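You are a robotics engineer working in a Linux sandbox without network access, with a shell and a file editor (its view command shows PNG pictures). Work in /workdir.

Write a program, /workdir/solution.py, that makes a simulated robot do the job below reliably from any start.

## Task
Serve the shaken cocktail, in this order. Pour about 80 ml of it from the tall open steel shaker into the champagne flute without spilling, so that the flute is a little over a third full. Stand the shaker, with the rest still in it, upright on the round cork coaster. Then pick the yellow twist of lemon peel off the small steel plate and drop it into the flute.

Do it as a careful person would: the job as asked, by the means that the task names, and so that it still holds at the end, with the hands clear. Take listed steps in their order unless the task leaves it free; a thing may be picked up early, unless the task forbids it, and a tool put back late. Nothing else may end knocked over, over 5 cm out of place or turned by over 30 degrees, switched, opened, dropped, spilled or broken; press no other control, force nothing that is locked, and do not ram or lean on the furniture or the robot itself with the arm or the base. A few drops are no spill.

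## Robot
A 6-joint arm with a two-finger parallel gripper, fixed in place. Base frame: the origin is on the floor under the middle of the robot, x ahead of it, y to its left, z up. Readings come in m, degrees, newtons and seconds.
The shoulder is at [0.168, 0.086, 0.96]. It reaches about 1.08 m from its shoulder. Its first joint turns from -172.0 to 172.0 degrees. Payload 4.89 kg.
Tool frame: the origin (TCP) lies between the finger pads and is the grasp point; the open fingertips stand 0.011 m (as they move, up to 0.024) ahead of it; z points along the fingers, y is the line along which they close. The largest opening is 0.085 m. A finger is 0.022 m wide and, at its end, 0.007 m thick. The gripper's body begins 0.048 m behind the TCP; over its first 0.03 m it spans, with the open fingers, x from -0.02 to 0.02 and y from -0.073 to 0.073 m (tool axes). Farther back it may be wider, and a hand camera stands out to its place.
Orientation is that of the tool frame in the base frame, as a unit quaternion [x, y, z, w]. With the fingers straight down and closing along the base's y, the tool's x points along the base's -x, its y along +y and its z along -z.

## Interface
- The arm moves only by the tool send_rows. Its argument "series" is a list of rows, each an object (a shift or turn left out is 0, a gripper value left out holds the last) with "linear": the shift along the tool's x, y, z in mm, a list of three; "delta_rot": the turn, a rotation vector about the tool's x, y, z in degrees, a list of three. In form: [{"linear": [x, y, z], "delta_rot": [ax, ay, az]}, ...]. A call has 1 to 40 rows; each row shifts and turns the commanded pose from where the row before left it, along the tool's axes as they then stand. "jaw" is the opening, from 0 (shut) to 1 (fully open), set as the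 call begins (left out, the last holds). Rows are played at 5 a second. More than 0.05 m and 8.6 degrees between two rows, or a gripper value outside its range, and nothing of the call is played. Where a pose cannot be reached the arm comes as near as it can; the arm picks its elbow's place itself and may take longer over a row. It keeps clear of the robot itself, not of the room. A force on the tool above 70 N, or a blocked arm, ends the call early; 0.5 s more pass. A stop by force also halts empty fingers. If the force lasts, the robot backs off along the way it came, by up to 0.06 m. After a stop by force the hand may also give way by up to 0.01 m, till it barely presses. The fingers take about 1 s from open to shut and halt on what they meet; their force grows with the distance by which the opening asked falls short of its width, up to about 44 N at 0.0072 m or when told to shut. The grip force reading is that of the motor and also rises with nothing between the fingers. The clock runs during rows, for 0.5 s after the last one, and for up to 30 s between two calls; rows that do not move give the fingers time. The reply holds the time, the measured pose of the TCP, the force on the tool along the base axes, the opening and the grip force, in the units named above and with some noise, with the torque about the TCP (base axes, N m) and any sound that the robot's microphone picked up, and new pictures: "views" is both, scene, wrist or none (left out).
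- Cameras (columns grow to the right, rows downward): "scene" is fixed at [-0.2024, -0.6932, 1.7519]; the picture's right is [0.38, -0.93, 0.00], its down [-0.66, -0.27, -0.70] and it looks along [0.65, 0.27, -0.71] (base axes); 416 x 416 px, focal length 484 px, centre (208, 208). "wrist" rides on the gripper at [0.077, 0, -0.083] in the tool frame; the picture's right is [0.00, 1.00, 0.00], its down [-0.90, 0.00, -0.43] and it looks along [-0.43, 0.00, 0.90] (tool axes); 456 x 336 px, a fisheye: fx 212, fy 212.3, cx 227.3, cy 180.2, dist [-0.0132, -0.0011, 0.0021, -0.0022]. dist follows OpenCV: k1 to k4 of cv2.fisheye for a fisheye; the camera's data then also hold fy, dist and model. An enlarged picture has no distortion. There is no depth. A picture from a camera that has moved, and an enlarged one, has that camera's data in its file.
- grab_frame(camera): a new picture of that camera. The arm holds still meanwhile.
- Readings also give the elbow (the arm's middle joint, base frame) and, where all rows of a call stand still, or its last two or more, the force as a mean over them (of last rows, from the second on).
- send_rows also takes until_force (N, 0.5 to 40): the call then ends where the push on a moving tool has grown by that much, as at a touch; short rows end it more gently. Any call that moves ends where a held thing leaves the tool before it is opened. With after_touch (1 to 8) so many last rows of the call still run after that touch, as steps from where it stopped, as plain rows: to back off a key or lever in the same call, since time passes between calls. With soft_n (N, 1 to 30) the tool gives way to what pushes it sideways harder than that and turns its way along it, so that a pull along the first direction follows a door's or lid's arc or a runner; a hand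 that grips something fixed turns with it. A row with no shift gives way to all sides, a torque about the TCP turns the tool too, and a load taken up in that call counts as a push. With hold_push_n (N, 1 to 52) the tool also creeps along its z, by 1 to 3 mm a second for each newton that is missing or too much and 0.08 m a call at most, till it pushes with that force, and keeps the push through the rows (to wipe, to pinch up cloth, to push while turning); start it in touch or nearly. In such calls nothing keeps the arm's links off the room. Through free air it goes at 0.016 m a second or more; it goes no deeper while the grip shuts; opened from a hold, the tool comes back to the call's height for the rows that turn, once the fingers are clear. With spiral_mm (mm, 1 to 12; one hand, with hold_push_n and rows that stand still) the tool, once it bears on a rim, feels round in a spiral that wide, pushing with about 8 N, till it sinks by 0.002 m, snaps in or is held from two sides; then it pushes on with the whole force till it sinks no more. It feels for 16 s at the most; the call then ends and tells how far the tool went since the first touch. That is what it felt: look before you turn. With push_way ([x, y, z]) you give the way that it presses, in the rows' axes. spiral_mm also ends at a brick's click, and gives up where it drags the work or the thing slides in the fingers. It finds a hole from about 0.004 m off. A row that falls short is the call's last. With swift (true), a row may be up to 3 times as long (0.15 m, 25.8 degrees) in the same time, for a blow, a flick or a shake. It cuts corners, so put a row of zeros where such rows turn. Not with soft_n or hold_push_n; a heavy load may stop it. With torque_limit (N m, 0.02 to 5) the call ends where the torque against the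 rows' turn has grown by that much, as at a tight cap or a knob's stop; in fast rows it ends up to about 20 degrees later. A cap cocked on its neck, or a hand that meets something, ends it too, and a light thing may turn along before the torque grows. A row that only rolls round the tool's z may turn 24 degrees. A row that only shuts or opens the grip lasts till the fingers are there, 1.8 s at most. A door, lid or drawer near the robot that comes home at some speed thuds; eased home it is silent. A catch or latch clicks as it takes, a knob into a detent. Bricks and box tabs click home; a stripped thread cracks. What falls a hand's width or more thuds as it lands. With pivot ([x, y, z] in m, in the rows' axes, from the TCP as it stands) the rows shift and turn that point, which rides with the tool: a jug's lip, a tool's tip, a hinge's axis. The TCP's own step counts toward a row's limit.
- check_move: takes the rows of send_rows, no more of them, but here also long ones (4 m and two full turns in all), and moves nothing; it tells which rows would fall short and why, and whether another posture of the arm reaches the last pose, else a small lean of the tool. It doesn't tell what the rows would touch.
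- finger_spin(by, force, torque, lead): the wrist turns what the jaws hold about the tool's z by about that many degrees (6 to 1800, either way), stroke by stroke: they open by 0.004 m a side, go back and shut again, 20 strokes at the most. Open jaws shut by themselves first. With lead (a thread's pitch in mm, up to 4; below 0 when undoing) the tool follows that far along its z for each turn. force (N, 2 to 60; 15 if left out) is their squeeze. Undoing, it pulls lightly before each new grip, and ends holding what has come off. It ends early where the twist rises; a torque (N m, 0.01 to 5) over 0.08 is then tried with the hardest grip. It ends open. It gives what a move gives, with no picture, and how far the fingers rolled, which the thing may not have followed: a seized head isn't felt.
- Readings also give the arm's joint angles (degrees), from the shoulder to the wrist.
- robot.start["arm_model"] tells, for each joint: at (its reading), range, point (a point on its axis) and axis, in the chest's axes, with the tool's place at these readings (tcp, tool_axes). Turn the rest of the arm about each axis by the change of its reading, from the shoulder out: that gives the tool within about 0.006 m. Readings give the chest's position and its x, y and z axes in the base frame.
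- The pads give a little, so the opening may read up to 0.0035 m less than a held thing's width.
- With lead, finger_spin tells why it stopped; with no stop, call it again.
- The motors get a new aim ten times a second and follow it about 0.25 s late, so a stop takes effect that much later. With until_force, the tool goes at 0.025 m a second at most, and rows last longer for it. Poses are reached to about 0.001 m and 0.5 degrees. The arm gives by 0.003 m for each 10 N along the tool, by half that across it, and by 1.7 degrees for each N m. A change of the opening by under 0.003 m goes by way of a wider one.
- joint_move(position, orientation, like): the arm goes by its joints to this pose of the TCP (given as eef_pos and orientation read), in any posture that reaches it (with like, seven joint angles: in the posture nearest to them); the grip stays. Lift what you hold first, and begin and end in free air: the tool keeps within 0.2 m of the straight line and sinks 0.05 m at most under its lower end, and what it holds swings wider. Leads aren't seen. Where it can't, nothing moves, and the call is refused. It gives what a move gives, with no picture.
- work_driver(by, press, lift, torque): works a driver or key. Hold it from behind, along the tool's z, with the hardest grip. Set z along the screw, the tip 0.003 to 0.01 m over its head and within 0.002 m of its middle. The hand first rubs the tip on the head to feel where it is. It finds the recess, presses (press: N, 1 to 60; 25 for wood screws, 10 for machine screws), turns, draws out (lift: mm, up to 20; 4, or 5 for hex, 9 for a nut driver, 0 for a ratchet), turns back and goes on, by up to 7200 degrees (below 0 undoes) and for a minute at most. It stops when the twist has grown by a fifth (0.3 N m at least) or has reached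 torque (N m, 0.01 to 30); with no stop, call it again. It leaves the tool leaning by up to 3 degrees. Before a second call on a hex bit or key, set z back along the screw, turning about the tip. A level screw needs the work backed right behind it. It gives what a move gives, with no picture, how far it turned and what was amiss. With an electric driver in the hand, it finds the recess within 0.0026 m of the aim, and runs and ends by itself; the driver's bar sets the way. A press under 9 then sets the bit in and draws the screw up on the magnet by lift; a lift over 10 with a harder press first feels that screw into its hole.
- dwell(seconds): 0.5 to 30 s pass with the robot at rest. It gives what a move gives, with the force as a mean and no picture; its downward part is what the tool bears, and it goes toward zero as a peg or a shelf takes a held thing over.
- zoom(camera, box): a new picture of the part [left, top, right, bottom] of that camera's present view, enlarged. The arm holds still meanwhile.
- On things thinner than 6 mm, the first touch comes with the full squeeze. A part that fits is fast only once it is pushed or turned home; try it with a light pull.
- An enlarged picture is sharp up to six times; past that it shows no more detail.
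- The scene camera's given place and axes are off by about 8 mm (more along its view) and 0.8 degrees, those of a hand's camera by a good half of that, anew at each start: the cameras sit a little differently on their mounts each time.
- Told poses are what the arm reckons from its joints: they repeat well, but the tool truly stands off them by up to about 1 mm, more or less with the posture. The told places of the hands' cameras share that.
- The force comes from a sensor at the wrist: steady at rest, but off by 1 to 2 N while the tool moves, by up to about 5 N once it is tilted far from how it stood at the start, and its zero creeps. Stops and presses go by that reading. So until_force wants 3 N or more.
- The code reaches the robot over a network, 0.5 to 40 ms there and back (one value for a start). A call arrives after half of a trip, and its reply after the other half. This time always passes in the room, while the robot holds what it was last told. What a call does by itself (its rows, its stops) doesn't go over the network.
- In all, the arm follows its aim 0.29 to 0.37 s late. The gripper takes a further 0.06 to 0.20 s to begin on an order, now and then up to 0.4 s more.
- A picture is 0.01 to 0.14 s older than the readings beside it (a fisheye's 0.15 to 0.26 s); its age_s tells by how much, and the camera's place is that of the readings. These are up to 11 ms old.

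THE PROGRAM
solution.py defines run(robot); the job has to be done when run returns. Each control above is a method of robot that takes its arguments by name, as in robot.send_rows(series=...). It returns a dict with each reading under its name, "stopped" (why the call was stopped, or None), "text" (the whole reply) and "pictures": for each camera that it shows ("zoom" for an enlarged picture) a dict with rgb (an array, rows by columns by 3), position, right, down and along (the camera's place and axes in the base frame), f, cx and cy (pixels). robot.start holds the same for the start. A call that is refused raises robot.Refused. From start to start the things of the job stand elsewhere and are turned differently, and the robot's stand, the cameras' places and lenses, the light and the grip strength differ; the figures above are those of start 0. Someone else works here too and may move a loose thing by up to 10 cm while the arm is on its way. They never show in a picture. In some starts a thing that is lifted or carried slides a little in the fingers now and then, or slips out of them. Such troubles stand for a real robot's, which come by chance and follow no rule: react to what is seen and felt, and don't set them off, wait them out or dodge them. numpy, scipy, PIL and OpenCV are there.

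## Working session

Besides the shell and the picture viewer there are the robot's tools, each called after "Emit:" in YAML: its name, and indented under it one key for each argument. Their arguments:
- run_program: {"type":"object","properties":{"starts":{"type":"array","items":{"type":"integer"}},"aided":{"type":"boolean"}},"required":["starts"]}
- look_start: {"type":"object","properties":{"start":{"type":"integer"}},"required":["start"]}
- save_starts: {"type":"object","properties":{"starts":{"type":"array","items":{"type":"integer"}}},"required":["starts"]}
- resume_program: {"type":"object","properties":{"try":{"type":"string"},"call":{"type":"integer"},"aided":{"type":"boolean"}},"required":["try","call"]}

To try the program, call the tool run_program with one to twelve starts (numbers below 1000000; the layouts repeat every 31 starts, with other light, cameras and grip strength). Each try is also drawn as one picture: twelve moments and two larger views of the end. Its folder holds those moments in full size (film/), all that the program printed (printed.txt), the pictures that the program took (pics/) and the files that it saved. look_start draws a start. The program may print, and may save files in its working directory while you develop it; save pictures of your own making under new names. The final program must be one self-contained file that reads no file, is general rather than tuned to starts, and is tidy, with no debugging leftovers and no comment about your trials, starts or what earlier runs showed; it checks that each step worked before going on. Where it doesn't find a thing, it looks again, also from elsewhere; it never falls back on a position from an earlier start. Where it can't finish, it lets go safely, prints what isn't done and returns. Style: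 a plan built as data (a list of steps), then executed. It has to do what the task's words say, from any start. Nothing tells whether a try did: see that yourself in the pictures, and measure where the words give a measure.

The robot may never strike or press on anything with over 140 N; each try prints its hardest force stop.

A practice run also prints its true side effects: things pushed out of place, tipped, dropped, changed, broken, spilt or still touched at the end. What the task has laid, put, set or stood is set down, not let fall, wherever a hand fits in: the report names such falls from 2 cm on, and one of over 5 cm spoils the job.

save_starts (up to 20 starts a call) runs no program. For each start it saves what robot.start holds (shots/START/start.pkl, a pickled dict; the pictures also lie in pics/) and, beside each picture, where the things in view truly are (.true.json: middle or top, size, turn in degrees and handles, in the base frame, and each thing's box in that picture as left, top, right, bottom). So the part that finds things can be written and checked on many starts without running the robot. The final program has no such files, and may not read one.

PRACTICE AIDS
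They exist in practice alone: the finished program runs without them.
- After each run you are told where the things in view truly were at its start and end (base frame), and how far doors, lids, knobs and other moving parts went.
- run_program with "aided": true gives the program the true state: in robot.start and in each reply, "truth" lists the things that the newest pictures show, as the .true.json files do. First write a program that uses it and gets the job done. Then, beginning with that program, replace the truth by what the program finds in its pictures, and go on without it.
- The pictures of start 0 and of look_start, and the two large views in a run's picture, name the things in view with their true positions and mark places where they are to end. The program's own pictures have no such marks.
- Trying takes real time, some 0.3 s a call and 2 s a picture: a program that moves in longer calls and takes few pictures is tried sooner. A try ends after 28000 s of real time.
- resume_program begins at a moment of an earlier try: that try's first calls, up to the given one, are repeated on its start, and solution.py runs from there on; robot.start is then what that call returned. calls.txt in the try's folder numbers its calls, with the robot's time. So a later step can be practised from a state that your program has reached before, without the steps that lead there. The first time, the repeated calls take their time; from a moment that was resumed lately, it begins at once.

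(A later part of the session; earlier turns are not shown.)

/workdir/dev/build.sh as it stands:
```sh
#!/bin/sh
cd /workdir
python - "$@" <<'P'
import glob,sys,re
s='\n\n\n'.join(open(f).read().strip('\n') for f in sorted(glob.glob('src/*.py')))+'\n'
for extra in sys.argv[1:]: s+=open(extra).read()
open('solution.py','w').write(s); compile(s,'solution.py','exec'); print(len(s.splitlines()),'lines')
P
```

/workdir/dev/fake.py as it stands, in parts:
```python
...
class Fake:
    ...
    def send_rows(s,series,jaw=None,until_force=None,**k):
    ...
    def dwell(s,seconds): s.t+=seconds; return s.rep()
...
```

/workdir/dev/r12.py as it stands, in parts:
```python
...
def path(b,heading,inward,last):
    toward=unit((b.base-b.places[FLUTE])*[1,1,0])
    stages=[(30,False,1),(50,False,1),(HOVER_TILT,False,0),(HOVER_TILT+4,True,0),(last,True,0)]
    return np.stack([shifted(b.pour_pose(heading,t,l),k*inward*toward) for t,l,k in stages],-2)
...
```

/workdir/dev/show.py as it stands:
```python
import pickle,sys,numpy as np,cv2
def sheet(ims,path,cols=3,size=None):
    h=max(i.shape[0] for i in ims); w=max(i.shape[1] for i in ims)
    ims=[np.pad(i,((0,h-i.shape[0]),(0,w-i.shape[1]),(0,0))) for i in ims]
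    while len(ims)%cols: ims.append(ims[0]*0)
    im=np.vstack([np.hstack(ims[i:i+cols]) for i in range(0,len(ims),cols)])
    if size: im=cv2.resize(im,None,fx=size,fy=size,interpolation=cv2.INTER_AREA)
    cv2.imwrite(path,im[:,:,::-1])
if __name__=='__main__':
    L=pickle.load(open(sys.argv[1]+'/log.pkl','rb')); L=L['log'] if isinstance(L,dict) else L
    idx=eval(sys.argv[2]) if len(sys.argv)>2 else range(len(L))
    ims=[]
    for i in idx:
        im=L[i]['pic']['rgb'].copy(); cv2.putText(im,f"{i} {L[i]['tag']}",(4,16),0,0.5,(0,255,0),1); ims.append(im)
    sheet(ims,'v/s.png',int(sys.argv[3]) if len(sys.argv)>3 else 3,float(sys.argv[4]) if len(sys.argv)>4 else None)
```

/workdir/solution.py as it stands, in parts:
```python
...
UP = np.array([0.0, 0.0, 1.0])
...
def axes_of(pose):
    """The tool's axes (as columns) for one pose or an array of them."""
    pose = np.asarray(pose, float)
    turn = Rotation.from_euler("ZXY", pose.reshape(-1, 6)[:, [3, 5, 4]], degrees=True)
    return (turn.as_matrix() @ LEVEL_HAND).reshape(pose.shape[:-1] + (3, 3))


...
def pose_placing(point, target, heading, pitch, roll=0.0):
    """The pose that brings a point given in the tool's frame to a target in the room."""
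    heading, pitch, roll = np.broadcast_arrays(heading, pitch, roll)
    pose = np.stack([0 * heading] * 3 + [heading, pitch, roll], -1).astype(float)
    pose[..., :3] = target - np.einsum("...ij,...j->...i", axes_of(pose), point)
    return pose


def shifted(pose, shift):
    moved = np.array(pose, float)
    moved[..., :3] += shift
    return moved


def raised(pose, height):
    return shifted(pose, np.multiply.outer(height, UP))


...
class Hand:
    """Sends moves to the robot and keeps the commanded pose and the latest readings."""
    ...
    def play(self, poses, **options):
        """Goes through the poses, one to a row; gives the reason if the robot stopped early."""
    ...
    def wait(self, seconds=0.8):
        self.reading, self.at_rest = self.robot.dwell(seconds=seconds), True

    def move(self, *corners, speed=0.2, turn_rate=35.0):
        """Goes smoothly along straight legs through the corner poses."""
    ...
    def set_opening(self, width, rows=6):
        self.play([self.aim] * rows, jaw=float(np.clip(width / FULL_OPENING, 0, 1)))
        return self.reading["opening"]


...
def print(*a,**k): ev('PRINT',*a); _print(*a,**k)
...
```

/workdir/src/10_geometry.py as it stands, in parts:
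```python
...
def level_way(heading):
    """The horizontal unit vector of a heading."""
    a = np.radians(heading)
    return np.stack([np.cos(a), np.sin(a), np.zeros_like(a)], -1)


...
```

```bash
cd /workdir; for s in 128 126; do echo == $s; grep -E " (pour|pick_up_shaker) " runs/020_start$s/ev.txt | cut -c1-200; done
```

```text
== 128
111.5 pick_up_shaker [19] begin shaker [-95.0, 0.165, 28.0] 0.0638
112.9 pick_up_shaker [20] fit shaker [0.3892, -0.4507, 0.9196] [-0.7, -0.3] 0.5635
117.0 pick_up_shaker [21] fit shaker [0.3889, -0.4501, 0.9196] [-0.3, 0.5] 0.5037
124.1 pick_up_shaker [22] seen_in [58.8, 0.3, -28.6] 27.75 d 2.1 0.5276 pitch 27.9023 open 0.0749 [-3.1, 0.4, -3.3]
131.1 pick_up_shaker [23] seen_in [65.0, 0.3, -26.3] 21.5 d -0.6 0.208 pitch 28.041 open 0.0796 [-2.3, -1.1, -6.7]
141.1 pour [24] seen_in [40.3, 0.9, -12.9] 17.5 d -0.2 0.1614 pitch 57.6892 open 0.0785 [-0.1, 0.8, -3.6]
141.1 pour [25] fit flute [0.2563, -0.6964, 0.9196] [-3.3, -3.3] 0.424
147.9 pour [25] begin flute [-165.0, 0.0] 0.0755
153.5 pour [26] seen_in [40.3, 0.3, -10.9] 17.25 d 1.5 0.1861 pitch 95.5471 open 0.0785 [0.1, 0.1, -3.1]
153.5 pour [27] find_mouth [1.7, 2.6, 3.5] 0.4866
153.5 pour [27] drink_in_flute 0.0 [0.1, 0.1, -3.1] [195.0, 95.75, 0.0]
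162.3 pour [28] seen_in [40.0, 0.9, -10.6] 18.25 d 2.4 0.1784 pitch 99.4771 open 0.0785 [-0.2, 0.0, -3.4]
170.5 pour [29] seen_in [40.0, -0.9, -11.5] 17.25 d 0.9 0.1682 pitch 104.5009 open 0.0785 [0.1, 0.1, -3.6]
170.5 pour [30] find_mouth [-0.4, 0.0, 2.0] 0.4861
170.5 pour [30] drink_in_flute 0.0 [0.1, 0.1, -3.6] [195.0, 104.25, 0.0]
177.6 pour [31] seen_in [40.0, 0.9, -11.1] 16.75 d 0.9 0.2119 pitch 107.3256 open 0.0785 [-0.2, -0.1, -3.8]
177.6 pour [32] find_mouth [0.0, 0.2, 1.8] 0.4982
177.6 pour [32] drink_in_flute 0.0 [-0.2, -0.1, -3.8] [195.0, 107.25, 0.0]
185.0 pour [33] seen_in [40.0, 0.9, -11.0] 20.25 d 3.6 0.2045 pitch 110.2489 open 0.0785 [-0.2, -0.1, -4.3]
185.0 pour [34] find_mouth [0.1, -0.1, 2.1] 0.5129
185.0 pour [34] drink_in_flute 0.0 [-0.2, -0.1, -4.3] [195.0, 110.25, 0.0]
192.4 pour [35] seen_in [42.6, -0.6, -40.2] 21.0 d -22.2 0.1564 pitch 113.1576 open 0.0785 [-0.2, 0.2, -3.8]
192.4 pour [36] find_mouth [-0.1, -0.1, 2.2] 0.5246
192.4 pour [36] drink_in_flute 0.0 [-0.2, 0.2, -3.8] [195.0, 113.25, 0.0]
199.5 pour [37] seen_in [40.0, -0.3, -10.6] 16.75 d 1.3 0.1826 pitch 116.2111 open 0.0785 [-0.4, 0.0, -4.0]
199.5 pour [38] find_mouth [-0.1, 0.0, 1.8] 0.6762
199.5 pour [38] drink_in_flute 0.0 [-0.4, 0.0, -4.0] [195.0, 116.25, 0.0]
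212.1 pour [38] PRINT Could not pour 80 ml into the flute: too little comes out of the shaker
219.5 pour [39] seen_in [40.0, -0.9, -9.9] 21.75 d 5.7 0.1985 pitch 57.9179 open 0.0785 [1.0, 0.4, -3.3]
219.5 pour [40] fit flute [0.2565, -0.6942, 0.9196] [-1.1, -0.6] 0.5173
225.9 pour [40] begin flute [-170.0, 0.0] 0.0708
231.5 pour [41] seen_in [40.0, -0.3, -9.8] 22.5 d 6.3 0.1973 pitch 95.6558 open 0.0785 [0.3, -0.1, -3.1]
231.5 pour [42] find_mouth [1.6, 0.5, 3.3] 0.8609
231.5 pour [42] drink_in_flute 0.0 [0.3, -0.1, -3.1] [190.0, 95.75, 0.0]
240.8 pour [43] seen_in [40.8, 0.3, -9.9] 22.25 d 6.3 0.1971 pitch 99.5532 open 0.0785 [0.0, -0.5, -3.1]
240.8 pour [44] find_mouth [-0.1, 0.2, 2.0] 0.9178
240.8 pour [44] drink_in_flute 0.0 [0.0, -0.5, -3.1] [190.0, 99.75, 0.0]
249.1 pour [45] seen_in [40.0, -0.6, -11.3] 22.75 d 5.0 0.1698 pitch 104.328 open 0.0785 [-0.2, -0.6, -3.8]
249.1 pour [46] find_mouth [0.0, 0.0, 1.8] 0.8053
249.1 pour [46] drink_in_flute 60.9206 [-0.2, -0.6, -3.8] [190.0, 104.25, 0.0]
255.8 pour [47] seen_in [40.0, -0.6, -9.8] 20.5 d 4.9 0.1908 pitch 105.4549 open 0.0785 [0.0, -0.2, -3.5]
255.8 pour [48] find_mouth [-0.1, 0.1, 2.0] 0.7848
255.8 pour [48] drink_in_flute 0.0 [0.0, -0.2, -3.5] [190.0, 105.6128, 0.0]
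262.4 pour [49] seen_in [40.0, -0.6, -9.8] 20.5 d 4.9 0.1912 pitch 106.9863 open 0.0785 [-0.2, -0.5, -3.7]
262.4 pour [50] find_mouth [-0.2, -0.0, 2.0] 0.7625
262.4 pour [50] drink_in_flute 63.4342 [-0.2, -0.5, -3.7] [190.0, 106.9756, 0.0]
268.9 pour [51] seen_in [40.0, 0.9, -10.5] 20.75 d 4.3 0.185 pitch 108.1418 open 0.0785 [-0.1, -0.1, -3.7]
268.9 pour [52] find_mouth [0.0, -0.1, 2.0] 0.7583
268.9 pour [52] drink_in_flute 0.0 [-0.1, -0.1, -3.7] [190.0, 108.1589, 0.0]
274.9 pour [53] seen_in [40.0, 0.9, -10.5] 20.75 d 4.4 0.1917 pitch 109.0698 open 0.0785 [-0.3, -0.1, -4.1]
274.9 pour [54] find_mouth [0.0, -0.0, 2.0] 0.7215
274.9 pour [54] drink_in_flute 0.0 [-0.3, -0.1, -4.1] [190.0, 109.3422, 0.0]
281.1 pour [55] seen_in [40.0, 0.9, -10.4] 21.25 d 4.8 0.1791 pitch 110.7015 open 0.0785 [-0.2, -0.1, -3.7]
281.1 pour [56] find_mouth [0.0, -0.0, 2.0] 0.7262
281.1 pour [56] drink_in_flute 0.0 [-0.2, -0.1, -3.7] [190.0, 110.5254, 0.0]
287.5 pour [57] seen_in [40.3, -0.9, -9.8] 20.5 d 5.0 0.1683 pitch 111.5095 open 0.0785 [-0.4, -0.3, -4.0]
287.5 pour [58] find_mouth [-0.2, 0.0, 2.2] 0.7325
287.5 pour [58] drink_in_flute 0.0 [-0.4, -0.3, -4.0] [190.0, 111.7087, 0.0]
294.1 pour [59] seen_in [40.0, 0.9, -9.8] 20.75 d 5.0 0.1931 pitch 113.0531 open 0.0785 [-0.3, 0.0, -3.6]
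294.1 pour [60] find_mouth [0.4, 0.1, 1.8] 0.7299
294.1 pour [60] drink_in_flute 0.0 [-0.3, 0.0, -3.6] [190.0, 112.892, 0.0]
300.5 pour [61] seen_in [40.0, -0.9, -9.8] 20.25 d 4.7 0.1921 pitch 114.3386 open 0.0785 [-0.3, -0.3, -3.9]
300.5 pour [62] find_mouth [-0.1, -0.2, 2.0] 0.72
300.5 pour [62] drink_in_flute 0.0 [-0.3, -0.3, -3.9] [190.0, 114.0752, 0.0]
307.0 pour [63] seen_in [40.5, 0.3, -10.0] 19.75 d 4.3 0.1931 pitch 115.0664 open 0.0785 [-0.6, 0.0, -3.8]
307.0 pour [64] find_mouth [-0.3, 0.1, 2.2] 0.7038
307.0 pour [64] drink_in_flute 0.0 [-0.6, 0.0, -3.8] [190.0, 115.2585, 0.0]
313.4 pour [65] seen_in [40.0, 0.9, -10.3] 21.25 d 4.9 0.1918 pitch 116.701 open 0.0785 [-0.2, -0.1, -4.0]
313.4 pour [66] find_mouth [0.0, 0.1, 1.8] 0.6952
313.4 pour [66] drink_in_flute 152.3589 [-0.2, -0.1, -4.0] [190.0, 116.4418, 0.0]
321.5 pour [66] weight [-0.4, -0.1, -0.1] 152.3589
== 126
70.4 pick_up_shaker [15] begin shaker [175.0, 0.165, 28.0] 0.0262
71.8 pick_up_shaker [16] fit shaker [0.2411, -0.4652, 0.9208] [-0.6, -0.5] 0.6332
75.8 pick_up_shaker [17] fit shaker [0.2416, -0.4648, 0.9208] [0.5, 0.4] 0.463
82.8 pick_up_shaker [18] seen_in [55.2, 0.3, -28.3] 30.25 d 3.4 0.4662 pitch 28.0323 open 0.0744 [-1.0, 0.7, 0.7]
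89.9 pick_up_shaker [19] seen_in [36.4, -0.9, -10.1] 20.75 d 3.5 0.2348 pitch 28.1844 open 0.0781 [-1.1, 1.4, -3.0]
99.8 pour [20] seen_in [36.4, 0.3, -9.5] 19.75 d 3.4 0.4314 pitch 60.0899 open 0.0775 [-0.9, 0.5, -2.4]
99.8 pour [21] fit flute [0.2648, -0.5879, 0.9208] [-0.9, 1.4] 0.4519
106.3 pour [21] begin flute [175.0, 0.0] 0.0573
111.9 pour [22] seen_in [39.7, 0.3, -12.8] 35.75 d 12.8 0.4903 pitch 87.4616 open 0.0769 [0.4, 0.2, -3.4]
118.3 pour [23] find_mouth [-0.4, -2.0, 1.5] 0.61
118.3 pour [23] drink_in_flute 0.0 [0.6, 0.3, -4.5] [-185.0, 103.75, 0.0]
125.8 pour [24] seen_in [38.9, 0.0, -12.9] 36.75 d 12.9 0.48 pitch 107.847 open 0.0769 [0.7, 0.1, -4.3]
133.6 pour [25] seen_in [39.3, 0.0, -12.7] 36.0 d 12.8 0.4967 pitch 112.1372 open 0.0769 [0.8, 0.7, -4.8]
133.6 pour [26] find_mouth [0.1, 0.1, -0.3] 0.5556
133.6 pour [26] drink_in_flute 0.0 [0.8, 0.7, -4.8] [-185.0, 112.25, 0.0]
141.2 pour [27] seen_in [40.9, -0.3, -14.7] 41.25 d 16.0 0.4649 pitch 115.5653 open 0.0763 [1.1, 0.2, -4.6]
141.2 pour [28] find_mouth [0.0, 0.0, -0.2] 0.4705
141.2 pour [28] drink_in_flute 0.0 [1.1, 0.2, -4.6] [-185.0, 115.25, 0.0]
148.7 pour [29] seen_in [41.4, 0.0, -14.7] 40.5 d 15.8 0.4589 pitch 118.1408 open 0.0763 [1.3, 0.4, -5.0]
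148.7 pour [30] find_mouth [-0.2, -0.3, -0.3] 0.557
148.7 pour [30] drink_in_flute 28.5723 [1.3, 0.4, -5.0] [-185.0, 118.25, 0.0]
156.0 pour [31] seen_in [41.5, -0.3, -14.3] 40.5 d 16.1 0.418 pitch 120.8732 open 0.0763 [1.2, 0.6, -4.3]
156.0 pour [32] find_mouth [-0.3, 0.1, -0.2] 0.5577
156.0 pour [32] drink_in_flute 65.4451 [1.2, 0.6, -4.3] [-185.0, 121.25, 0.0]
162.2 pour [33] seen_in [41.2, 0.0, -14.7] 41.0 d 15.9 0.4394 pitch 122.2931 open 0.0763 [1.3, 0.2, -4.5]
162.2 pour [34] find_mouth [0.4, 0.1, 0.0] 0.506
162.2 pour [34] drink_in_flute 83.8692 [1.3, 0.2, -4.5] [-185.0, 122.2896, 0.0]
169.6 pour [34] weight [0.3, -0.2, 0.4] 83.8692
```

```bash
cd /workdir; python dev/show.py runs/020_start128 "[22,23,24,26,27,37,38,42,46,48,50,66]" 4 0.8
```

```text
(no output)
```

View /workdir/v/s.png

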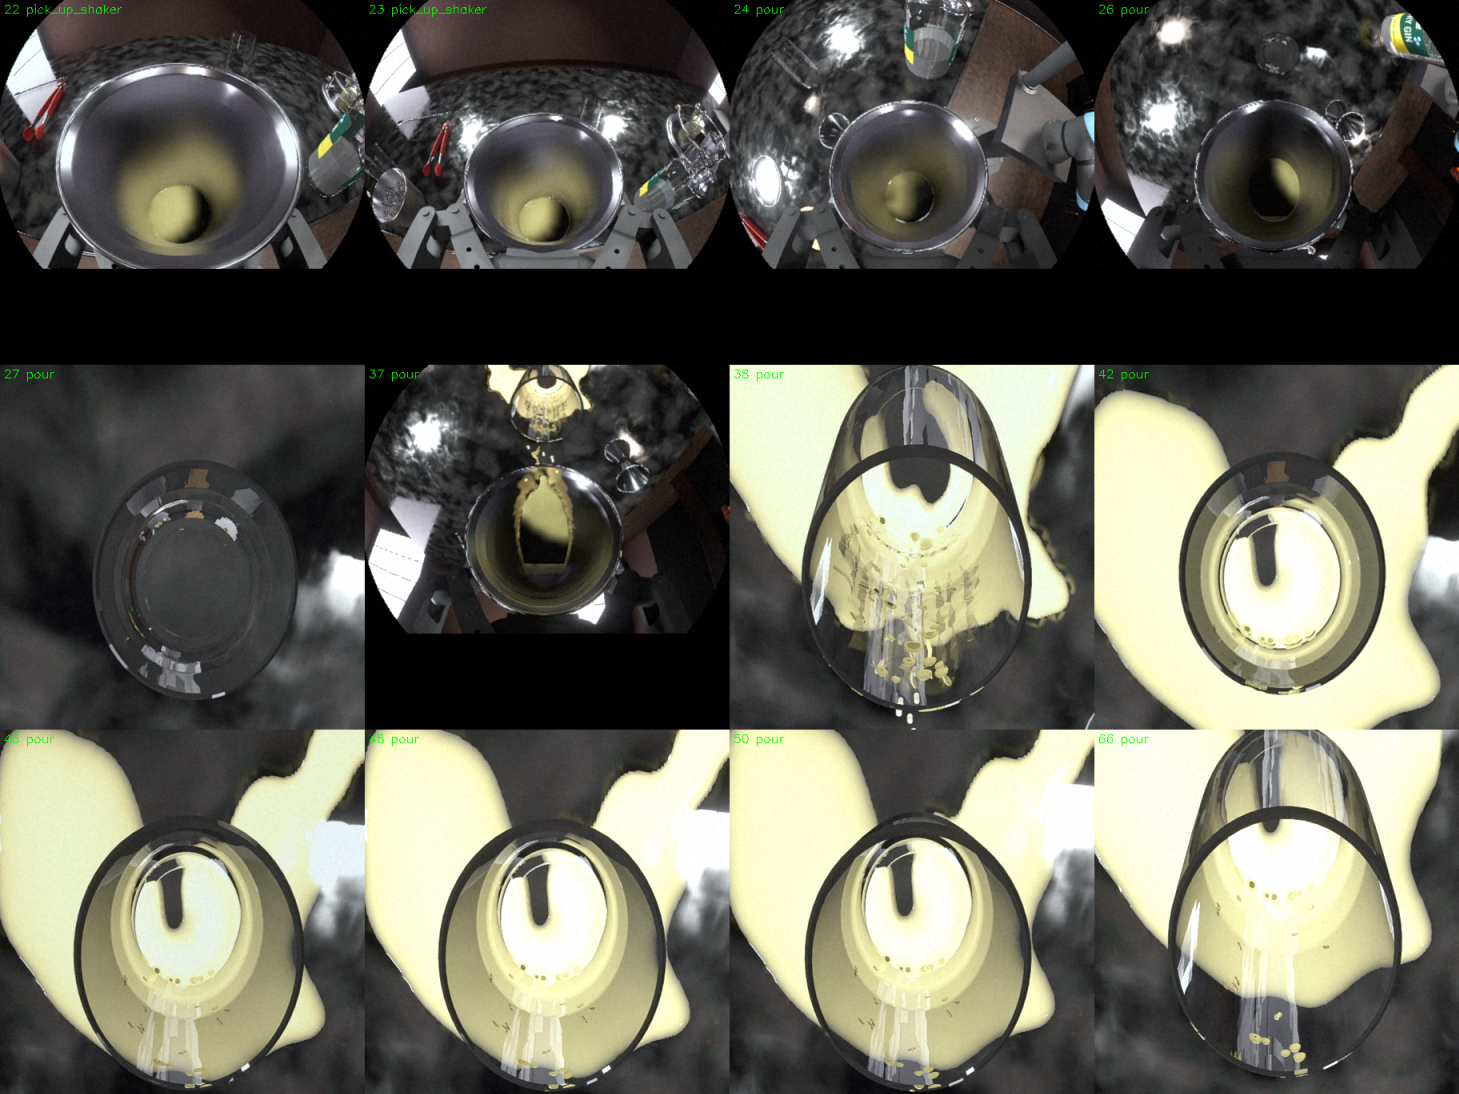

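```bash
cd /workdir; for d in runs/019* runs/020*; do echo "$(basename $d) $(grep -m1 'begin shaker' $d/ev.txt | cut -d' ' -f6-8) $(grep seen_in $d/ev.txt | head -3 | awk '{print $5,$7,$8,$15}' | tr '\n' '|')"; done; awk '$2>218 && $2<252' runs/020_start132/calls.txt | tr '\n' ';'; echo; awk '$2>208 && $2<232' runs/020_start125/calls.txt | tr '\n' ';'
```

```text
019_start124 [175.0, 0.165, 36.0] [51.6, -28.4] 36.0 0.0748|[51.3, -28.6] 36.25 0.0748|[52.2, -27.6] 35.25 0.0748|
019_start127 [170.0, 0.165, 32.0] [53.9, -28.5] 32.5 0.0748|[53.9, -28.5] 32.5 0.0748|[54.3, -28.5] 32.0 0.0748|
020_start125 [45.0, 0.11, 36.0] [51.5, -28.1] 36.25 0.0757|[51.7, -28.1] 36.0 0.0757|[51.5, -28.3] 36.25 0.0757|
020_start126 [175.0, 0.165, 28.0] [55.2, -28.3] 30.25 0.0744|[36.4, -10.1] 20.75 0.0781|[36.4, -9.5] 19.75 0.0775|
020_start128 [-95.0, 0.165, 28.0] [58.8, -28.6] 27.75 0.0749|[65.0, -26.3] 21.5 0.0796|[40.3, -12.9] 17.5 0.0785|
020_start129 [175.0, 0.165, 36.0] [51.8, -28.2] 35.5 0.0752|[51.7, -28.2] 35.75 0.0752|[51.8, -29.3] 36.0 0.0752|
020_start130 [135.0, 0.11, 32.0] [52.6, -28.7] 33.75 0.0752|[54.2, -26.3] 32.75 0.0749|[60.4, -24.5] 35.75 0.0734|
020_start131 [-130.0, 0.165, 32.0] [56.5, -29.7] 31.75 0.0749|[57.2, -29.6] 31.0 0.0749|[57.4, -29.6] 30.75 0.0749|
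020_start132 [160.0, 0.165, 32.0] [52.2, -27.0] 31.75 0.0752|[52.2, -27.1] 32.0 0.0752|[50.7, -29.0] 35.75 0.0752|
020_start133 [155.0, 0.165, 32.0] [52.7, -27.5] 32.25 0.0757|[53.0, -27.3] 32.0 0.0757|[52.2, -28.7] 33.5 0.0757|
020_start134 [-165.0, 0.165, 36.0] [52.2, -27.9] 35.75 0.0753|[52.2, -28.0] 35.75 0.0753|[52.4, -28.2] 35.25 0.0753|
020_start135 [-125.0, 0.165, 32.0] [55.5, -29.0] 31.75 0.0753|[55.6, -29.0] 31.5 0.0753|[55.7, -29.4] 32.5 0.0753|
020_start136 [175.0, 0.165, 32.0] [50.5, -25.9] 32.25 0.0755|[50.5, -26.0] 32.75 0.0755|[50.6, -26.3] 32.5 0.0755|
020_start137 [160.0, 0.165, 36.0] [47.1, -24.7] 35.75 0.076|[47.1, -24.7] 36.0 0.076|[46.9, -25.0] 36.25 0.076|
105 221.3 s send_rows;106 223.6 s send_rows;107 224.9 s dwell;108 225.0 s zoom;109 225.1 s zoom;110 225.4 s check_move;111 229.3 s send_rows;112 230.7 s dwell;113 230.7 s zoom;114 233.0 s send_rows;115 237.4 s send_rows;116 239.1 s send_rows;117 241.8 s send_rows;118 244.2 s send_rows;119 245.6 s dwell;120 245.6 s zoom;121 247.0 s dwell;122 247.3 s check_move;123 250.6 s send_rows;124 251.9 s dwell;
104 208.2 s dwell;105 208.2 s zoom;106 208.3 s zoom;107 208.7 s check_move;108 212.9 s send_rows;109 214.3 s dwell;110 214.3 s zoom;111 216.8 s send_rows;112 221.0 s send_rows;113 222.6 s send_rows;114 225.3 s send_rows;115 227.7 s send_rows;116 229.1 s dwell;117 229.1 s zoom;118 230.5 s dwell;119 230.9 s check_move;
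```

```bash
cd /workdir; awk '$2>108 && $2<133' runs/020_start128/calls.txt | tr '\n' ';'; cp solution.py old/solution_020.py
cat > dev/e1.py <<'E'

def thing(robot,name):
    r=robot.grab_frame(camera='wrist')
    for t in r['truth']:
        if name in t['name'] and 'cap' not in t['name']: return t
    r=robot.grab_frame(camera='scene')
    for t in r['truth']:
        if name in t['name'] and 'cap' not in t['name']: return t
def run(robot):
    h=Hand(robot); h.wait(); heading=h.aim[3]
    for pitch,d in [(32,.0036),(28,0),(36,.0072),(28,0),(28,.004),(28,.008),(32,0),(36,0.003),(28,-0.003),(28,0)]:
        t=thing(robot,'cocktail shaker'); mid=np.array([*t['centre'][:2],0.92+0.11])
        before,grasp=(pose_placing((d+b)*UP,mid,heading,pitch) for b in (0.075,0))
        h.move(before,speed=0.12); h.wait(); f0=np.array(h.reading['wrist_force']); h.move(grasp,speed=0.06); h.wait(); f1=np.array(h.reading['wrist_force'])
        o=h.set_opening(0,rows=8); h.wait(); f2=np.array(h.reading['wrist_force']); t0=thing(robot,'cocktail shaker')
        h.move(raised(grasp,0.1),speed=0.08); h.wait(2); t1=thing(robot,'cocktail shaker')
        print(pitch,d,'open',o,h.reading['opening'],'gf',h.reading['grip_force'],(f1-f0).round(1),(f2-f0).round(1),(np.array(h.reading['wrist_force'])-f0).round(1),'shift',((np.array(t0['centre'])-t['centre'])*1e3).round(),t0['tilt'],((np.array(t1['centre'])-t0['centre'])*1e3).round(),t1['tilt'])
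        low=t1['foot_top_z'][0]-0.92
        h.move(raised(h.aim,-low+0.008),speed=0.06)
        steps=np.arange(0.001,0.03,0.001); h.play(raised(np.tile(h.aim,(len(steps),1)),-steps),until_force=4)
        h.set_opening(0.085,rows=8); h.move(shifted(h.aim,-0.075*axes_of(h.aim)[:,2]),speed=0.06); h.wait()
E
dev/build.sh dev/e1.py
```

```text
38 108.9 s check_move;39 111.5 s send_rows;40 112.9 s dwell;41 112.9 s zoom;42 115.6 s send_rows;43 117.0 s dwell;44 117.0 s zoom;45 119.9 s send_rows;46 122.8 s send_rows;47 124.1 s dwell;48 124.1 s grab_frame;49 129.8 s send_rows;50 131.1 s dwell;51 131.1 s grab_frame;1348 lines
```

Emit:
resume_program:
  try: "020_start128"
  call: 43
  aided: true

```text
start 128: the program crashed; ended at 214 s after 51 calls; force stops 0; side effects: shaker tipped; spilled 111 ml or g; shaker was dropped, not set down; something was spilt; picture: runs/021_start128/film.png
truly, at the start (base frame, m): cocktail shaker middle [0.388, -0.45, 1.008], turned 179.0 degrees; champagne flute middle [0.257, -0.693, 0.991], turned -99.0 degrees; coaster middle [0.54, -0.543, 0.923], turned -54.0 degrees; lemon twist middle [0.518, -0.709, 0.927], turned 0.0 degrees; Ivystill gin bottle middle [0.124, -0.478, 1.036], turned 6.0 degrees; jigger middle [0.331, -0.545, 0.958], turned 0.0 degrees
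truly, at the end (base frame, m): cocktail shaker middle [0.312, -0.243, 0.04], turned 125.0 degrees; champagne flute middle [0.257, -0.693, 0.991], turned -99.0 degrees; coaster middle [0.54, -0.543, 0.923], turned -54.0 degrees; lemon twist middle [0.518, -0.709, 0.927], turned 0.0 degrees; Ivystill gin bottle middle [0.124, -0.478, 1.036], turned 6.0 degrees; jigger middle [0.331, -0.545, 0.958], turned 0.0 degrees
32 0.0036 open 0.0749 0.0809 gf 24.4 [0.2 1.  0.8] [0.3 0.8 0.7] [ 0.2  0.  -3.5] shift [ 0. -1.  0.] 0 [-1.  0. 57.] 4
28 0 open 0.0827 0.0827 gf 24.0 [ 0.   0.5 -0.1] [0.2 0.6 3.4] [-0.1  0.4 -0.1] shift [ -1.   4. -86.] 10 [  1.   0. 101.] 10
36 0.0072 open 0.0803 0.0803 gf 24.2 [ 0.   0.3 -0.1] [-0.3  0.2  3.1] [ 0.2 -0.1 -0.3] shift [ -2.  -3. -77.] 8 [  0.   0. 100.] 8
Traceback (most recent call last):
  File "solution.py", line 1341, in run
    h.move(before,speed=0.12); h.wait(); f0=np.array(h.reading['wrist_force']); h.move(grasp,speed=0.06); h.wait(); f1=np.array(h.reading['wrist_force'])
    ~~~~~~^^^^^^^^^^^^^^^^^^^
  File "solution.py", line 289, in move
    raise Setback("the arm fell short of its pose")
<run_path>.Setback: the arm fell short of its pose
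```

```bash
cd /workdir; python - <<'E'
s=open('dev/e1.py').read()
s=s.replace("h.move(shifted(h.aim,-0.075*axes_of(h.aim)[:,2]),speed=0.06); h.wait()","h.move(raised(h.aim,-0.015),speed=0.05); h.move(shifted(h.aim,-0.07*level_way(heading)),speed=0.06); h.wait()")
s=s.replace("[(32,.0036),(28,0),(36,.0072),(28,0),(28,.004),(28,.008),(32,0),(36,0.003),(28,-0.003),(28,0)]","[(36,.0072),(28,0),(32,.0036),(36,.0072),(28,.008),(36,0.002)]")
open('dev/e1.py','w').write(s)
E
dev/build.sh dev/e1.py
```

```text
1348 lines
```

Emit:
resume_program:
  try: "020_start128"
  call: 43
  aided: true

```text
start 128: the program crashed; ended at 276 s after 83 calls; force stops 0; side effects: shaker tipped; spilled 113 ml or g; shaker was dropped, not set down; something was spilt; picture: runs/022_start128/film.png
truly, at the start (base frame, m): cocktail shaker middle [0.388, -0.45, 1.008], turned 179.0 degrees; champagne flute middle [0.257, -0.693, 0.991], turned -99.0 degrees; coaster middle [0.54, -0.543, 0.923], turned -54.0 degrees; lemon twist middle [0.518, -0.709, 0.927], turned 0.0 degrees; Ivystill gin bottle middle [0.124, -0.478, 1.036], turned 6.0 degrees; jigger middle [0.331, -0.545, 0.958], turned 0.0 degrees
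truly, at the end (base frame, m): champagne flute middle [0.257, -0.693, 0.991], turned -99.0 degrees; coaster middle [0.54, -0.543, 0.923], turned -54.0 degrees; lemon twist middle [0.518, -0.709, 0.927], turned 0.0 degrees
36 0.0072 open 0.0749 0.0801 gf 23.7 [0.4 1.6 2.2] [0.  0.5 0.3] [ 0.1 -0.2 -3.3] shift [ 0. -1.  0.] 0 [ 1.  1. 60.] 6
28 0 open 0.0744 0.0744 gf 24.8 [0.7 2.3 1.9] [2.2 1.  3.4] [ 0.1 -0.1 -3.6] shift [-1. -2.  0.] 1 [  0.   0. 100.] 1
32 0.0036 open 0.0744 0.078 gf 25.0 [0.2 1.2 1.1] [0.6 0.4 0.8] [ 0.   0.  -3.1] shift [-1.  0.  0.] 0 [ 0.  3. 68.] 7
36 0.0072 open 0.0749 0.0775 gf 24.1 [0.3 1.8 2.2] [1.2 0.6 3.5] [ 0.6  0.  -3.4] shift [-1. -1.  0.] 0 [ 0.  6. 73.] 9
28 0.008 open 0.0 0.0 gf 20.2 [0.1 1.1 0.1] [-0.3  0.4  3. ] [-0.1  0.6  2.8] shift [ 135.  561. -928.] 86 [1. 1. 0.] 86
Traceback (most recent call last):
  File "solution.py", line 1346, in run
    h.move(raised(h.aim,-low+0.008),speed=0.06)
    ~~~~~~^^^^^^^^^^^^^^^^^^^^^^^^^^^^^^^^^^^^^
  File "solution.py", line 289, in move
    raise Setback("the arm fell short of its pose")
<run_path>.Setback: the arm fell short of its pose
```

View /workdir/runs/022_start128/film.png

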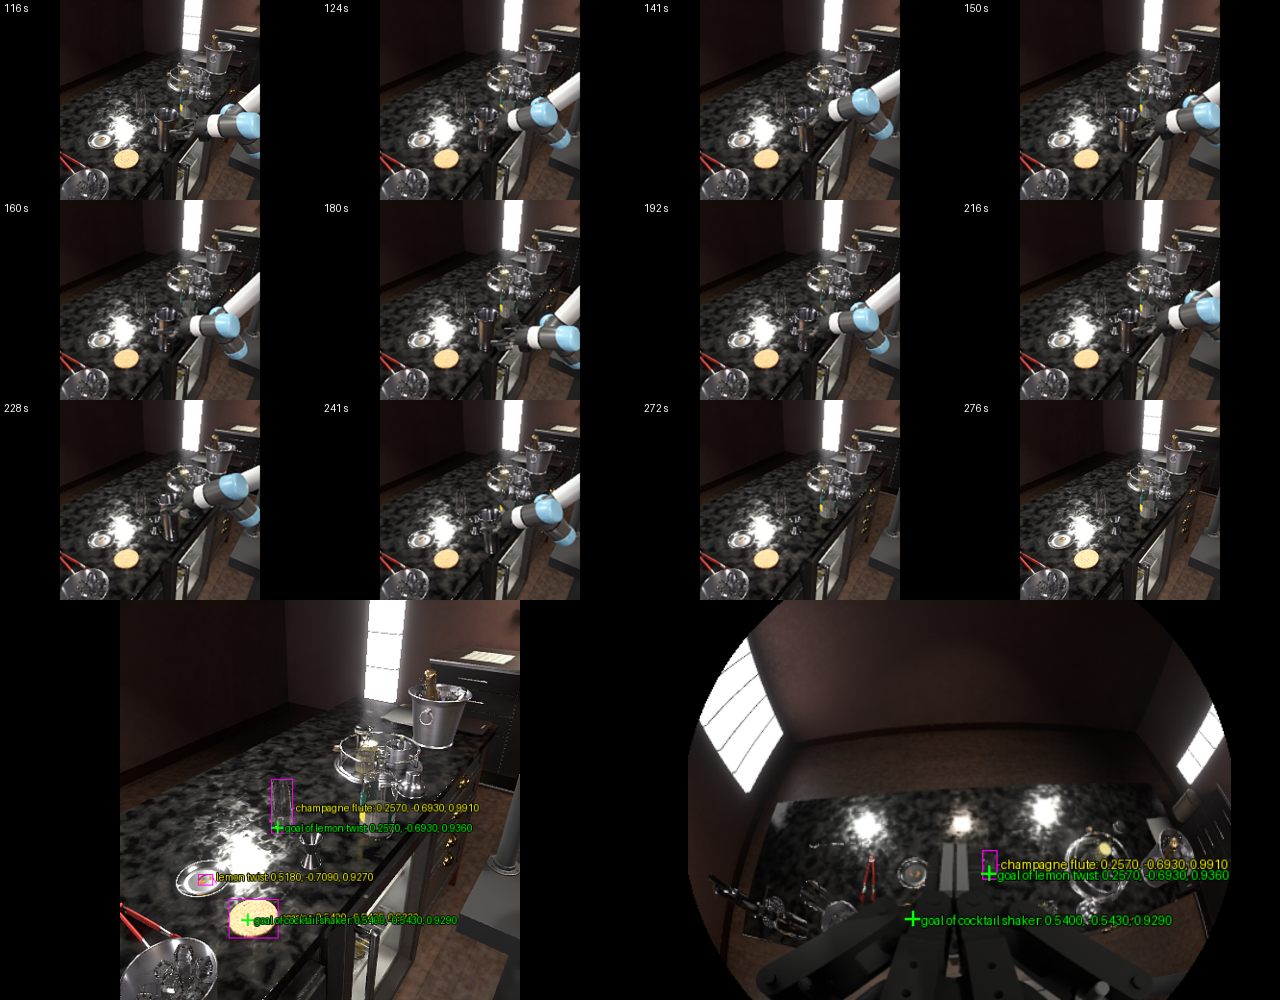

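```bash
cd /workdir; cat runs/022_start128/calls.txt | tail -90 | tr '\n' ';'; ls runs/022_start128/pics | tr '\n' ' '
```

```text
37 108.0 s send_rows;38 108.9 s check_move;39 111.5 s send_rows;40 112.9 s dwell;41 112.9 s zoom;42 115.6 s send_rows;43 117.0 s dwell;44 118.2 s dwell;45 118.2 s grab_frame;46 120.2 s send_rows;47 121.5 s dwell;48 124.4 s send_rows;49 125.7 s dwell;50 128.4 s send_rows;51 129.7 s dwell;52 129.7 s grab_frame;53 132.6 s send_rows;54 135.1 s dwell;55 135.1 s grab_frame;56 137.4 s send_rows;57 141.2 s send_rows;58 143.7 s send_rows;59 145.6 s send_rows;60 148.3 s send_rows;61 149.6 s dwell;62 149.6 s grab_frame;63 151.5 s send_rows;64 152.8 s dwell;65 155.7 s send_rows;66 157.0 s dwell;67 159.7 s send_rows;68 161.0 s dwell;69 161.0 s grab_frame;70 163.9 s send_rows;71 166.4 s dwell;72 166.4 s grab_frame;73 169.5 s send_rows;74 172.7 s send_rows;75 175.4 s send_rows;76 177.3 s send_rows;77 180.0 s send_rows;78 181.3 s dwell;79 181.3 s grab_frame;80 183.4 s send_rows;81 184.7 s dwell;82 187.6 s send_rows;83 188.9 s dwell;84 191.6 s send_rows;85 192.9 s dwell;86 192.9 s grab_frame;87 195.8 s send_rows;88 198.3 s dwell;89 198.3 s grab_frame;90 200.8 s send_rows;91 204.7 s send_rows;92 207.2 s send_rows;93 209.1 s send_rows;94 211.8 s send_rows;95 213.1 s dwell;96 213.1 s grab_frame;97 215.0 s send_rows;98 216.3 s dwell;99 219.2 s send_rows;100 220.5 s dwell;101 223.2 s send_rows;102 224.5 s dwell;103 224.5 s grab_frame;104 228.1 s send_rows;105 230.6 s dwell;106 230.6 s grab_frame;107 233.1 s send_rows;108 236.7 s send_rows;109 239.4 s send_rows;110 241.3 s send_rows;111 244.0 s send_rows;112 245.3 s dwell;113 245.3 s grab_frame;114 247.4 s send_rows;115 248.7 s dwell;116 251.6 s send_rows;117 252.9 s dwell;118 257.0 s send_rows;119 258.3 s dwell;120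 258.3 s grab_frame;121 261.2 s send_rows;122 263.7 s dwell;123 263.7 s grab_frame;124 272.5 s send_rows;125 275.0 s send_rows;126 275.9 s send_rows;056_wrist.json 056_wrist.png 064_wrist.json 064_wrist.png 068_wrist.json 068_wrist.png 077_wrist.json 077_wrist.png 085_wrist.json 085_wrist.png 088_wrist.json 088_wrist.png 097_wrist.json 097_wrist.png 105_wrist.json 105_wrist.png 108_wrist.json 108_wrist.png 116_wrist.json 116_wrist.png 124_wrist.json 124_wrist.png 128_wrist.json 128_wrist.png 136_wrist.json 136_wrist.png 144_wrist.json 144_wrist.png 147_wrist.json 147_wrist.png 
```

```bash
cd /workdir; python - <<'E'
import cv2,sys,numpy as np
sys.path.insert(0,'dev')
from show import sheet
ims=[]
for n in ['064','068','088','105','108','124','128','136']:
    im=cv2.imread(f'runs/022_start128/pics/{n}_wrist.png')[:,:,::-1]; im=(255*(im/255.)**0.6).astype(np.uint8); cv2.putText(im,n,(4,16),0,0.5,(0,255,0),1); ims.append(im)
sheet(ims,'v/s.png',4,0.85)
import glob
fs=sorted(glob.glob('runs/022_start128/film/*')); print(fs)
ims=[cv2.imread(f)[:,:,::-1] for f in fs[8:10]]; print(ims[0].shape)
ims=[cv2.resize((255*(im[100:300,100:350]/255.)**0.6).astype(np.uint8),None,fx=3,fy=3,interpolation=cv2.INTER_CUBIC) for im in ims]
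sheet(ims,'v/t.png',2)
E
```

```text
['runs/022_start128/film/00_116s.png', 'runs/022_start128/film/01_124s.png', 'runs/022_start128/film/02_141s.png', 'runs/022_start128/film/03_150s.png', 'runs/022_start128/film/04_160s.png', 'runs/022_start128/film/05_180s.png', 'runs/022_start128/film/06_192s.png', 'runs/022_start128/film/07_216s.png', 'runs/022_start128/film/08_228s.png', 'runs/022_start128/film/09_241s.png', 'runs/022_start128/film/10_272s.png', 'runs/022_start128/film/11_276s.png']
(400, 640, 3)
```

View /workdir/v/s.png

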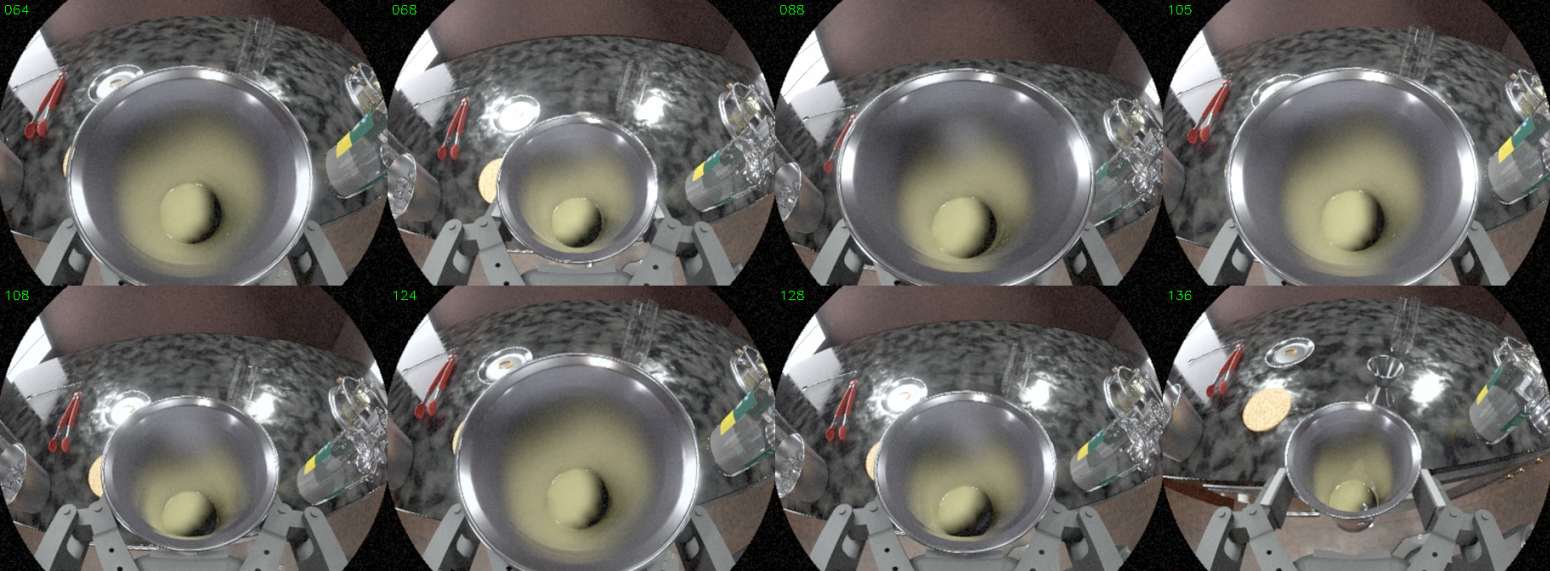

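View /workdir/v/t.png

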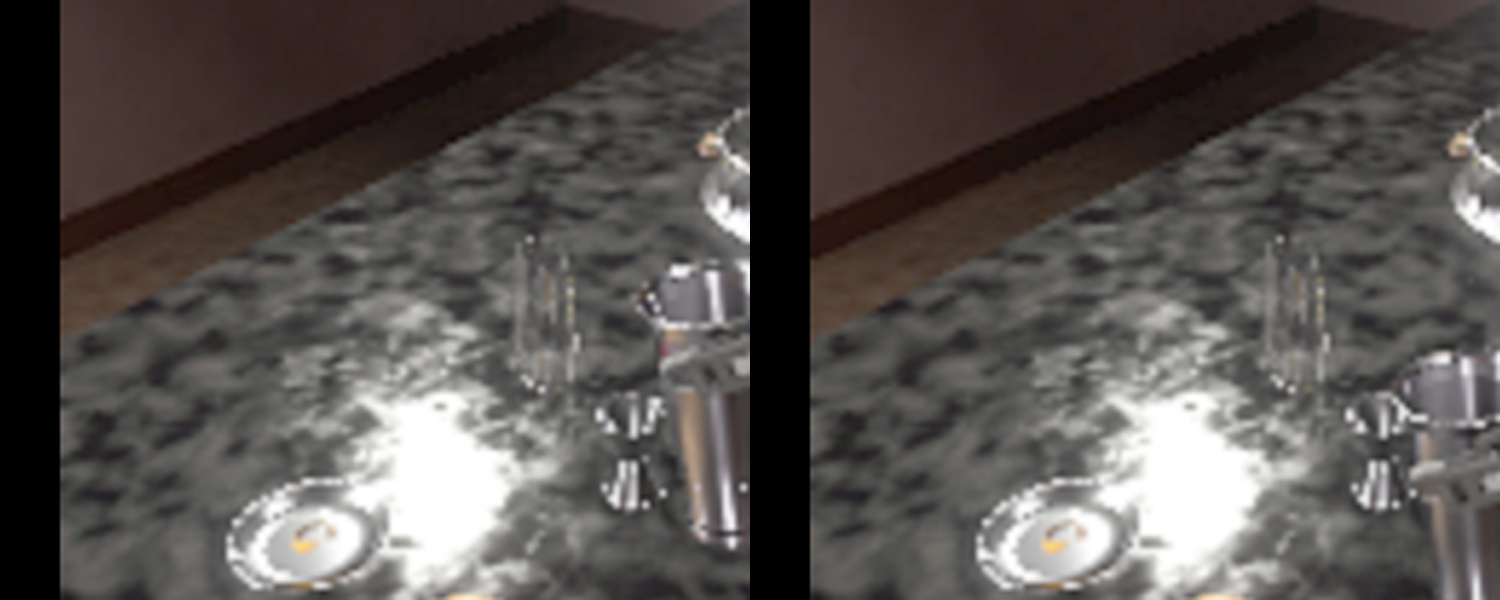

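```bash
cd /workdir; for d in runs/019* runs/020*; do echo "$(basename $d) $(grep seen_in $d/ev.txt | head -22 | awk '{printf "%s/%.0f/%.2f ", substr($2,1,2),$8,$11}')"; done; grep -E "seen_in|PRINT|touch" runs/020_start130/ev.txt | head -24 | cut -c1-150
```

```text
019_start124 pi/36/0.51 pi/36/0.55 po/35/0.53 po/36/0.58 po/36/0.59 po/37/0.55 po/36/0.54 po/36/0.53 st/36/0.52 st/37/0.53 st/36/0.50 
019_start127 pi/32/0.51 pi/32/0.54 po/32/0.56 po/34/0.60 po/34/0.58 po/35/0.58 po/34/0.55 po/34/0.54 po/33/0.55 st/44/0.54 st/46/0.55 st/46/0.53 
020_start125 pi/36/0.57 pi/36/0.57 po/36/0.53 po/36/0.50 po/38/0.51 po/36/0.54 po/37/0.55 po/36/0.54 st/38/0.56 st/37/0.62 st/37/0.63 
020_start126 pi/30/0.47 pi/21/0.23 po/20/0.43 po/36/0.49 po/37/0.48 po/36/0.50 po/41/0.46 po/40/0.46 po/40/0.42 po/41/0.44 st/46/0.51 st/44/0.49 st/43/0.47 
020_start128 pi/28/0.53 pi/22/0.21 po/18/0.16 po/17/0.19 po/18/0.18 po/17/0.17 po/17/0.21 po/20/0.20 po/21/0.16 po/17/0.18 po/22/0.20 po/22/0.20 po/22/0.20 po/23/0.17 po/20/0.19 po/20/0.19 po/21/0.18 po/21/0.19 po/21/0.18 po/20/0.17 po/21/0.19 po/20/0.19 
020_start129 pi/36/0.54 pi/36/0.58 po/36/0.53 po/35/0.45 po/36/0.51 po/35/0.56 po/36/0.56 po/36/0.55 st/36/0.53 st/36/0.54 st/36/0.52 
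020_start130 pi/34/0.53 pi/33/0.50 po/36/0.47 po/46/0.47 po/48/0.56 po/48/0.54 po/33/0.48 po/33/0.50 po/35/0.46 po/37/0.45 po/42/0.42 po/40/0.54 po/40/0.54 po/41/0.54 st/41/0.46 st/43/0.50 st/44/0.50 
020_start131 pi/32/0.51 pi/31/0.57 po/31/0.49 po/31/0.58 po/30/0.52 po/31/0.44 po/32/0.49 po/32/0.52 po/33/0.46 po/32/0.46 po/32/0.46 st/31/0.52 st/32/0.54 st/32/0.58 
020_start132 pi/32/0.45 pi/32/0.53 po/36/0.53 po/38/0.51 po/38/0.58 po/37/0.57 po/38/0.59 po/38/0.56 st/39/0.55 st/40/0.59 st/40/0.56 
020_start133 pi/32/0.48 pi/32/0.53 po/34/0.54 po/35/0.46 po/33/0.47 po/33/0.56 po/33/0.54 po/34/0.50 po/33/0.49 st/33/0.56 st/33/0.52 st/33/0.55 
020_start134 pi/36/0.50 pi/36/0.53 po/35/0.55 po/39/0.53 po/36/0.56 po/36/0.58 po/36/0.57 po/36/0.56 po/36/0.55 st/36/0.52 st/37/0.54 st/37/0.53 
020_start135 pi/32/0.55 pi/32/0.56 po/32/0.52 po/37/0.56 po/39/0.54 po/37/0.55 po/37/0.49 po/37/0.51 st/47/0.52 st/46/0.50 st/46/0.50 
020_start136 pi/32/0.47 pi/33/0.49 po/32/0.49 po/34/0.52 po/34/0.53 po/34/0.49 po/34/0.46 po/34/0.46 po/34/0.45 st/33/0.54 st/34/0.53 st/34/0.50 
020_start137 pi/36/0.46 pi/36/0.48 po/36/0.52 po/41/0.54 po/41/0.54 po/39/0.58 po/38/0.54 po/38/0.53 po/39/0.50 po/38/0.49 st/42/0.55 st/38/0.48 st/38/0.45 
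86.2 pick_up_shaker [18] seen_in [52.6, 0.0, -28.7] 33.75 d 5.4 0.5298 pitch 32.014 open 0.0752 [-2.4, -2.0, 1.0]
92.5 pick_up_shaker [19] seen_in [54.2, 0.0, -26.3] 32.75 d 7.2 0.4967 pitch 32.0314 open 0.0749 [-2.4, -1.5, -6.7]
104.2 pour [20] seen_in [60.4, 0.6, -24.5] 35.75 d 15.4 0.4746 pitch 62.4801 open 0.0734 [0.0, 1.1, -2.0]
116.0 pour [22] seen_in [54.1, 0.0, -35.7] 46.5 d 14.6 0.468 pitch 103.6825 open 0.0734 [-0.3, -0.7, -3.1]
123.0 pour [22] PRINT Could not pour 80 ml into the flute: the shaker has slid far in the fingers
132.0 pour [23] seen_in [57.4, -0.3, -32.8] 48.5 d 21.3 0.5598 pitch 46.5536 open 0.0731 [-0.7, 0.5, -4.5]
138.7 pour [24] seen_in [57.4, -0.3, -32.7] 48.25 d 21.1 0.5388 pitch 48.6058 open 0.0731 [-1.0, 0.4, -4.6]
146.4 pour [24] touch_down -0.0317 [0.0956, -0.5524, 1.0314]
171.6 pour [27] seen_in [53.4, 0.0, -29.1] 33.25 d 5.0 0.4797 pitch 31.9502 open 0.0752 [-1.5, -2.6, -2.7]
177.1 pour [28] seen_in [53.4, 0.0, -29.1] 33.25 d 5.0 0.5032 pitch 31.9768 open 0.0752 [-2.2, -1.9, -6.7]
188.1 pour [29] seen_in [53.4, 0.3, -29.6] 35.0 d 6.4 0.4601 pitch 63.0671 open 0.0749 [-0.4, 1.3, -2.8]
200.2 pour [31] seen_in [52.0, 0.0, -30.0] 37.0 d 7.4 0.4463 pitch 100.9363 open 0.0749 [-0.1, -0.5, -3.1]
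209.6 pour [33] seen_in [51.8, -0.3, -32.2] 41.5 d 10.2 0.4153 pitch 104.7709 open 0.0745 [0.2, -0.2, -3.0]
221.7 pour [34] seen_in [52.8, 0.0, -31.5] 39.5 d 9.3 0.5363 pitch 117.8837 open 0.0745 [-0.3, -1.5, -3.6]
229.3 pour [36] seen_in [52.4, 0.0, -31.7] 40.5 d 9.9 0.5377 pitch 120.7266 open 0.0745 [0.1, -1.9, -3.4]
235.9 pour [38] seen_in [52.3, 0.0, -31.8] 40.75 d 10.1 0.5387 pitch 121.5872 open 0.0745 [-0.7, -2.3, -3.0]
258.2 stand_shaker [40] seen_in [52.3, -0.3, -31.7] 40.75 d 10.1 0.464 pitch 71.4934 open 0.0745 [-0.1, 1.5, -1.6]
266.9 stand_shaker [42] seen_in [53.4, 0.0, -33.2] 43.25 d 12.4 0.4993 pitch 41.6136 open 0.0742 [-1.2, 1.6, -1.9]
273.6 stand_shaker [44] seen_in [53.0, 0.0, -33.6] 43.75 d 12.4 0.5039 pitch 43.0279 open 0.0742 [-1.0, 1.5, -2.2]
281.0 stand_shaker [44] touch_down -0.0315 [0.422, -0.4085, 1.0386]
320.1 pick_up_twist [49] touch_down -0.0707 [0.4696, -0.6602, 0.9447]
333.6 drop_twist [50] PRINT Could not drop the twist into the flute: stopped in row 16: the held thing left the tool; the commanded pose is now the me
347.9 drop_twist [53] PRINT Could not drop the twist into the flute: no room for the hand at the plate
361.0 drop_twist [56] PRINT Could not drop the twist into the flute: no room for the hand at the plate
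```

```bash
cd /workdir; cat > solution.py <<'E'
def run(robot):
    r=robot.send_rows(series=[{}]*10,jaw=0.0)
    r=robot.dwell(seconds=1); print('GF',r['grip_force'])
E
```

```text
(no output)
```

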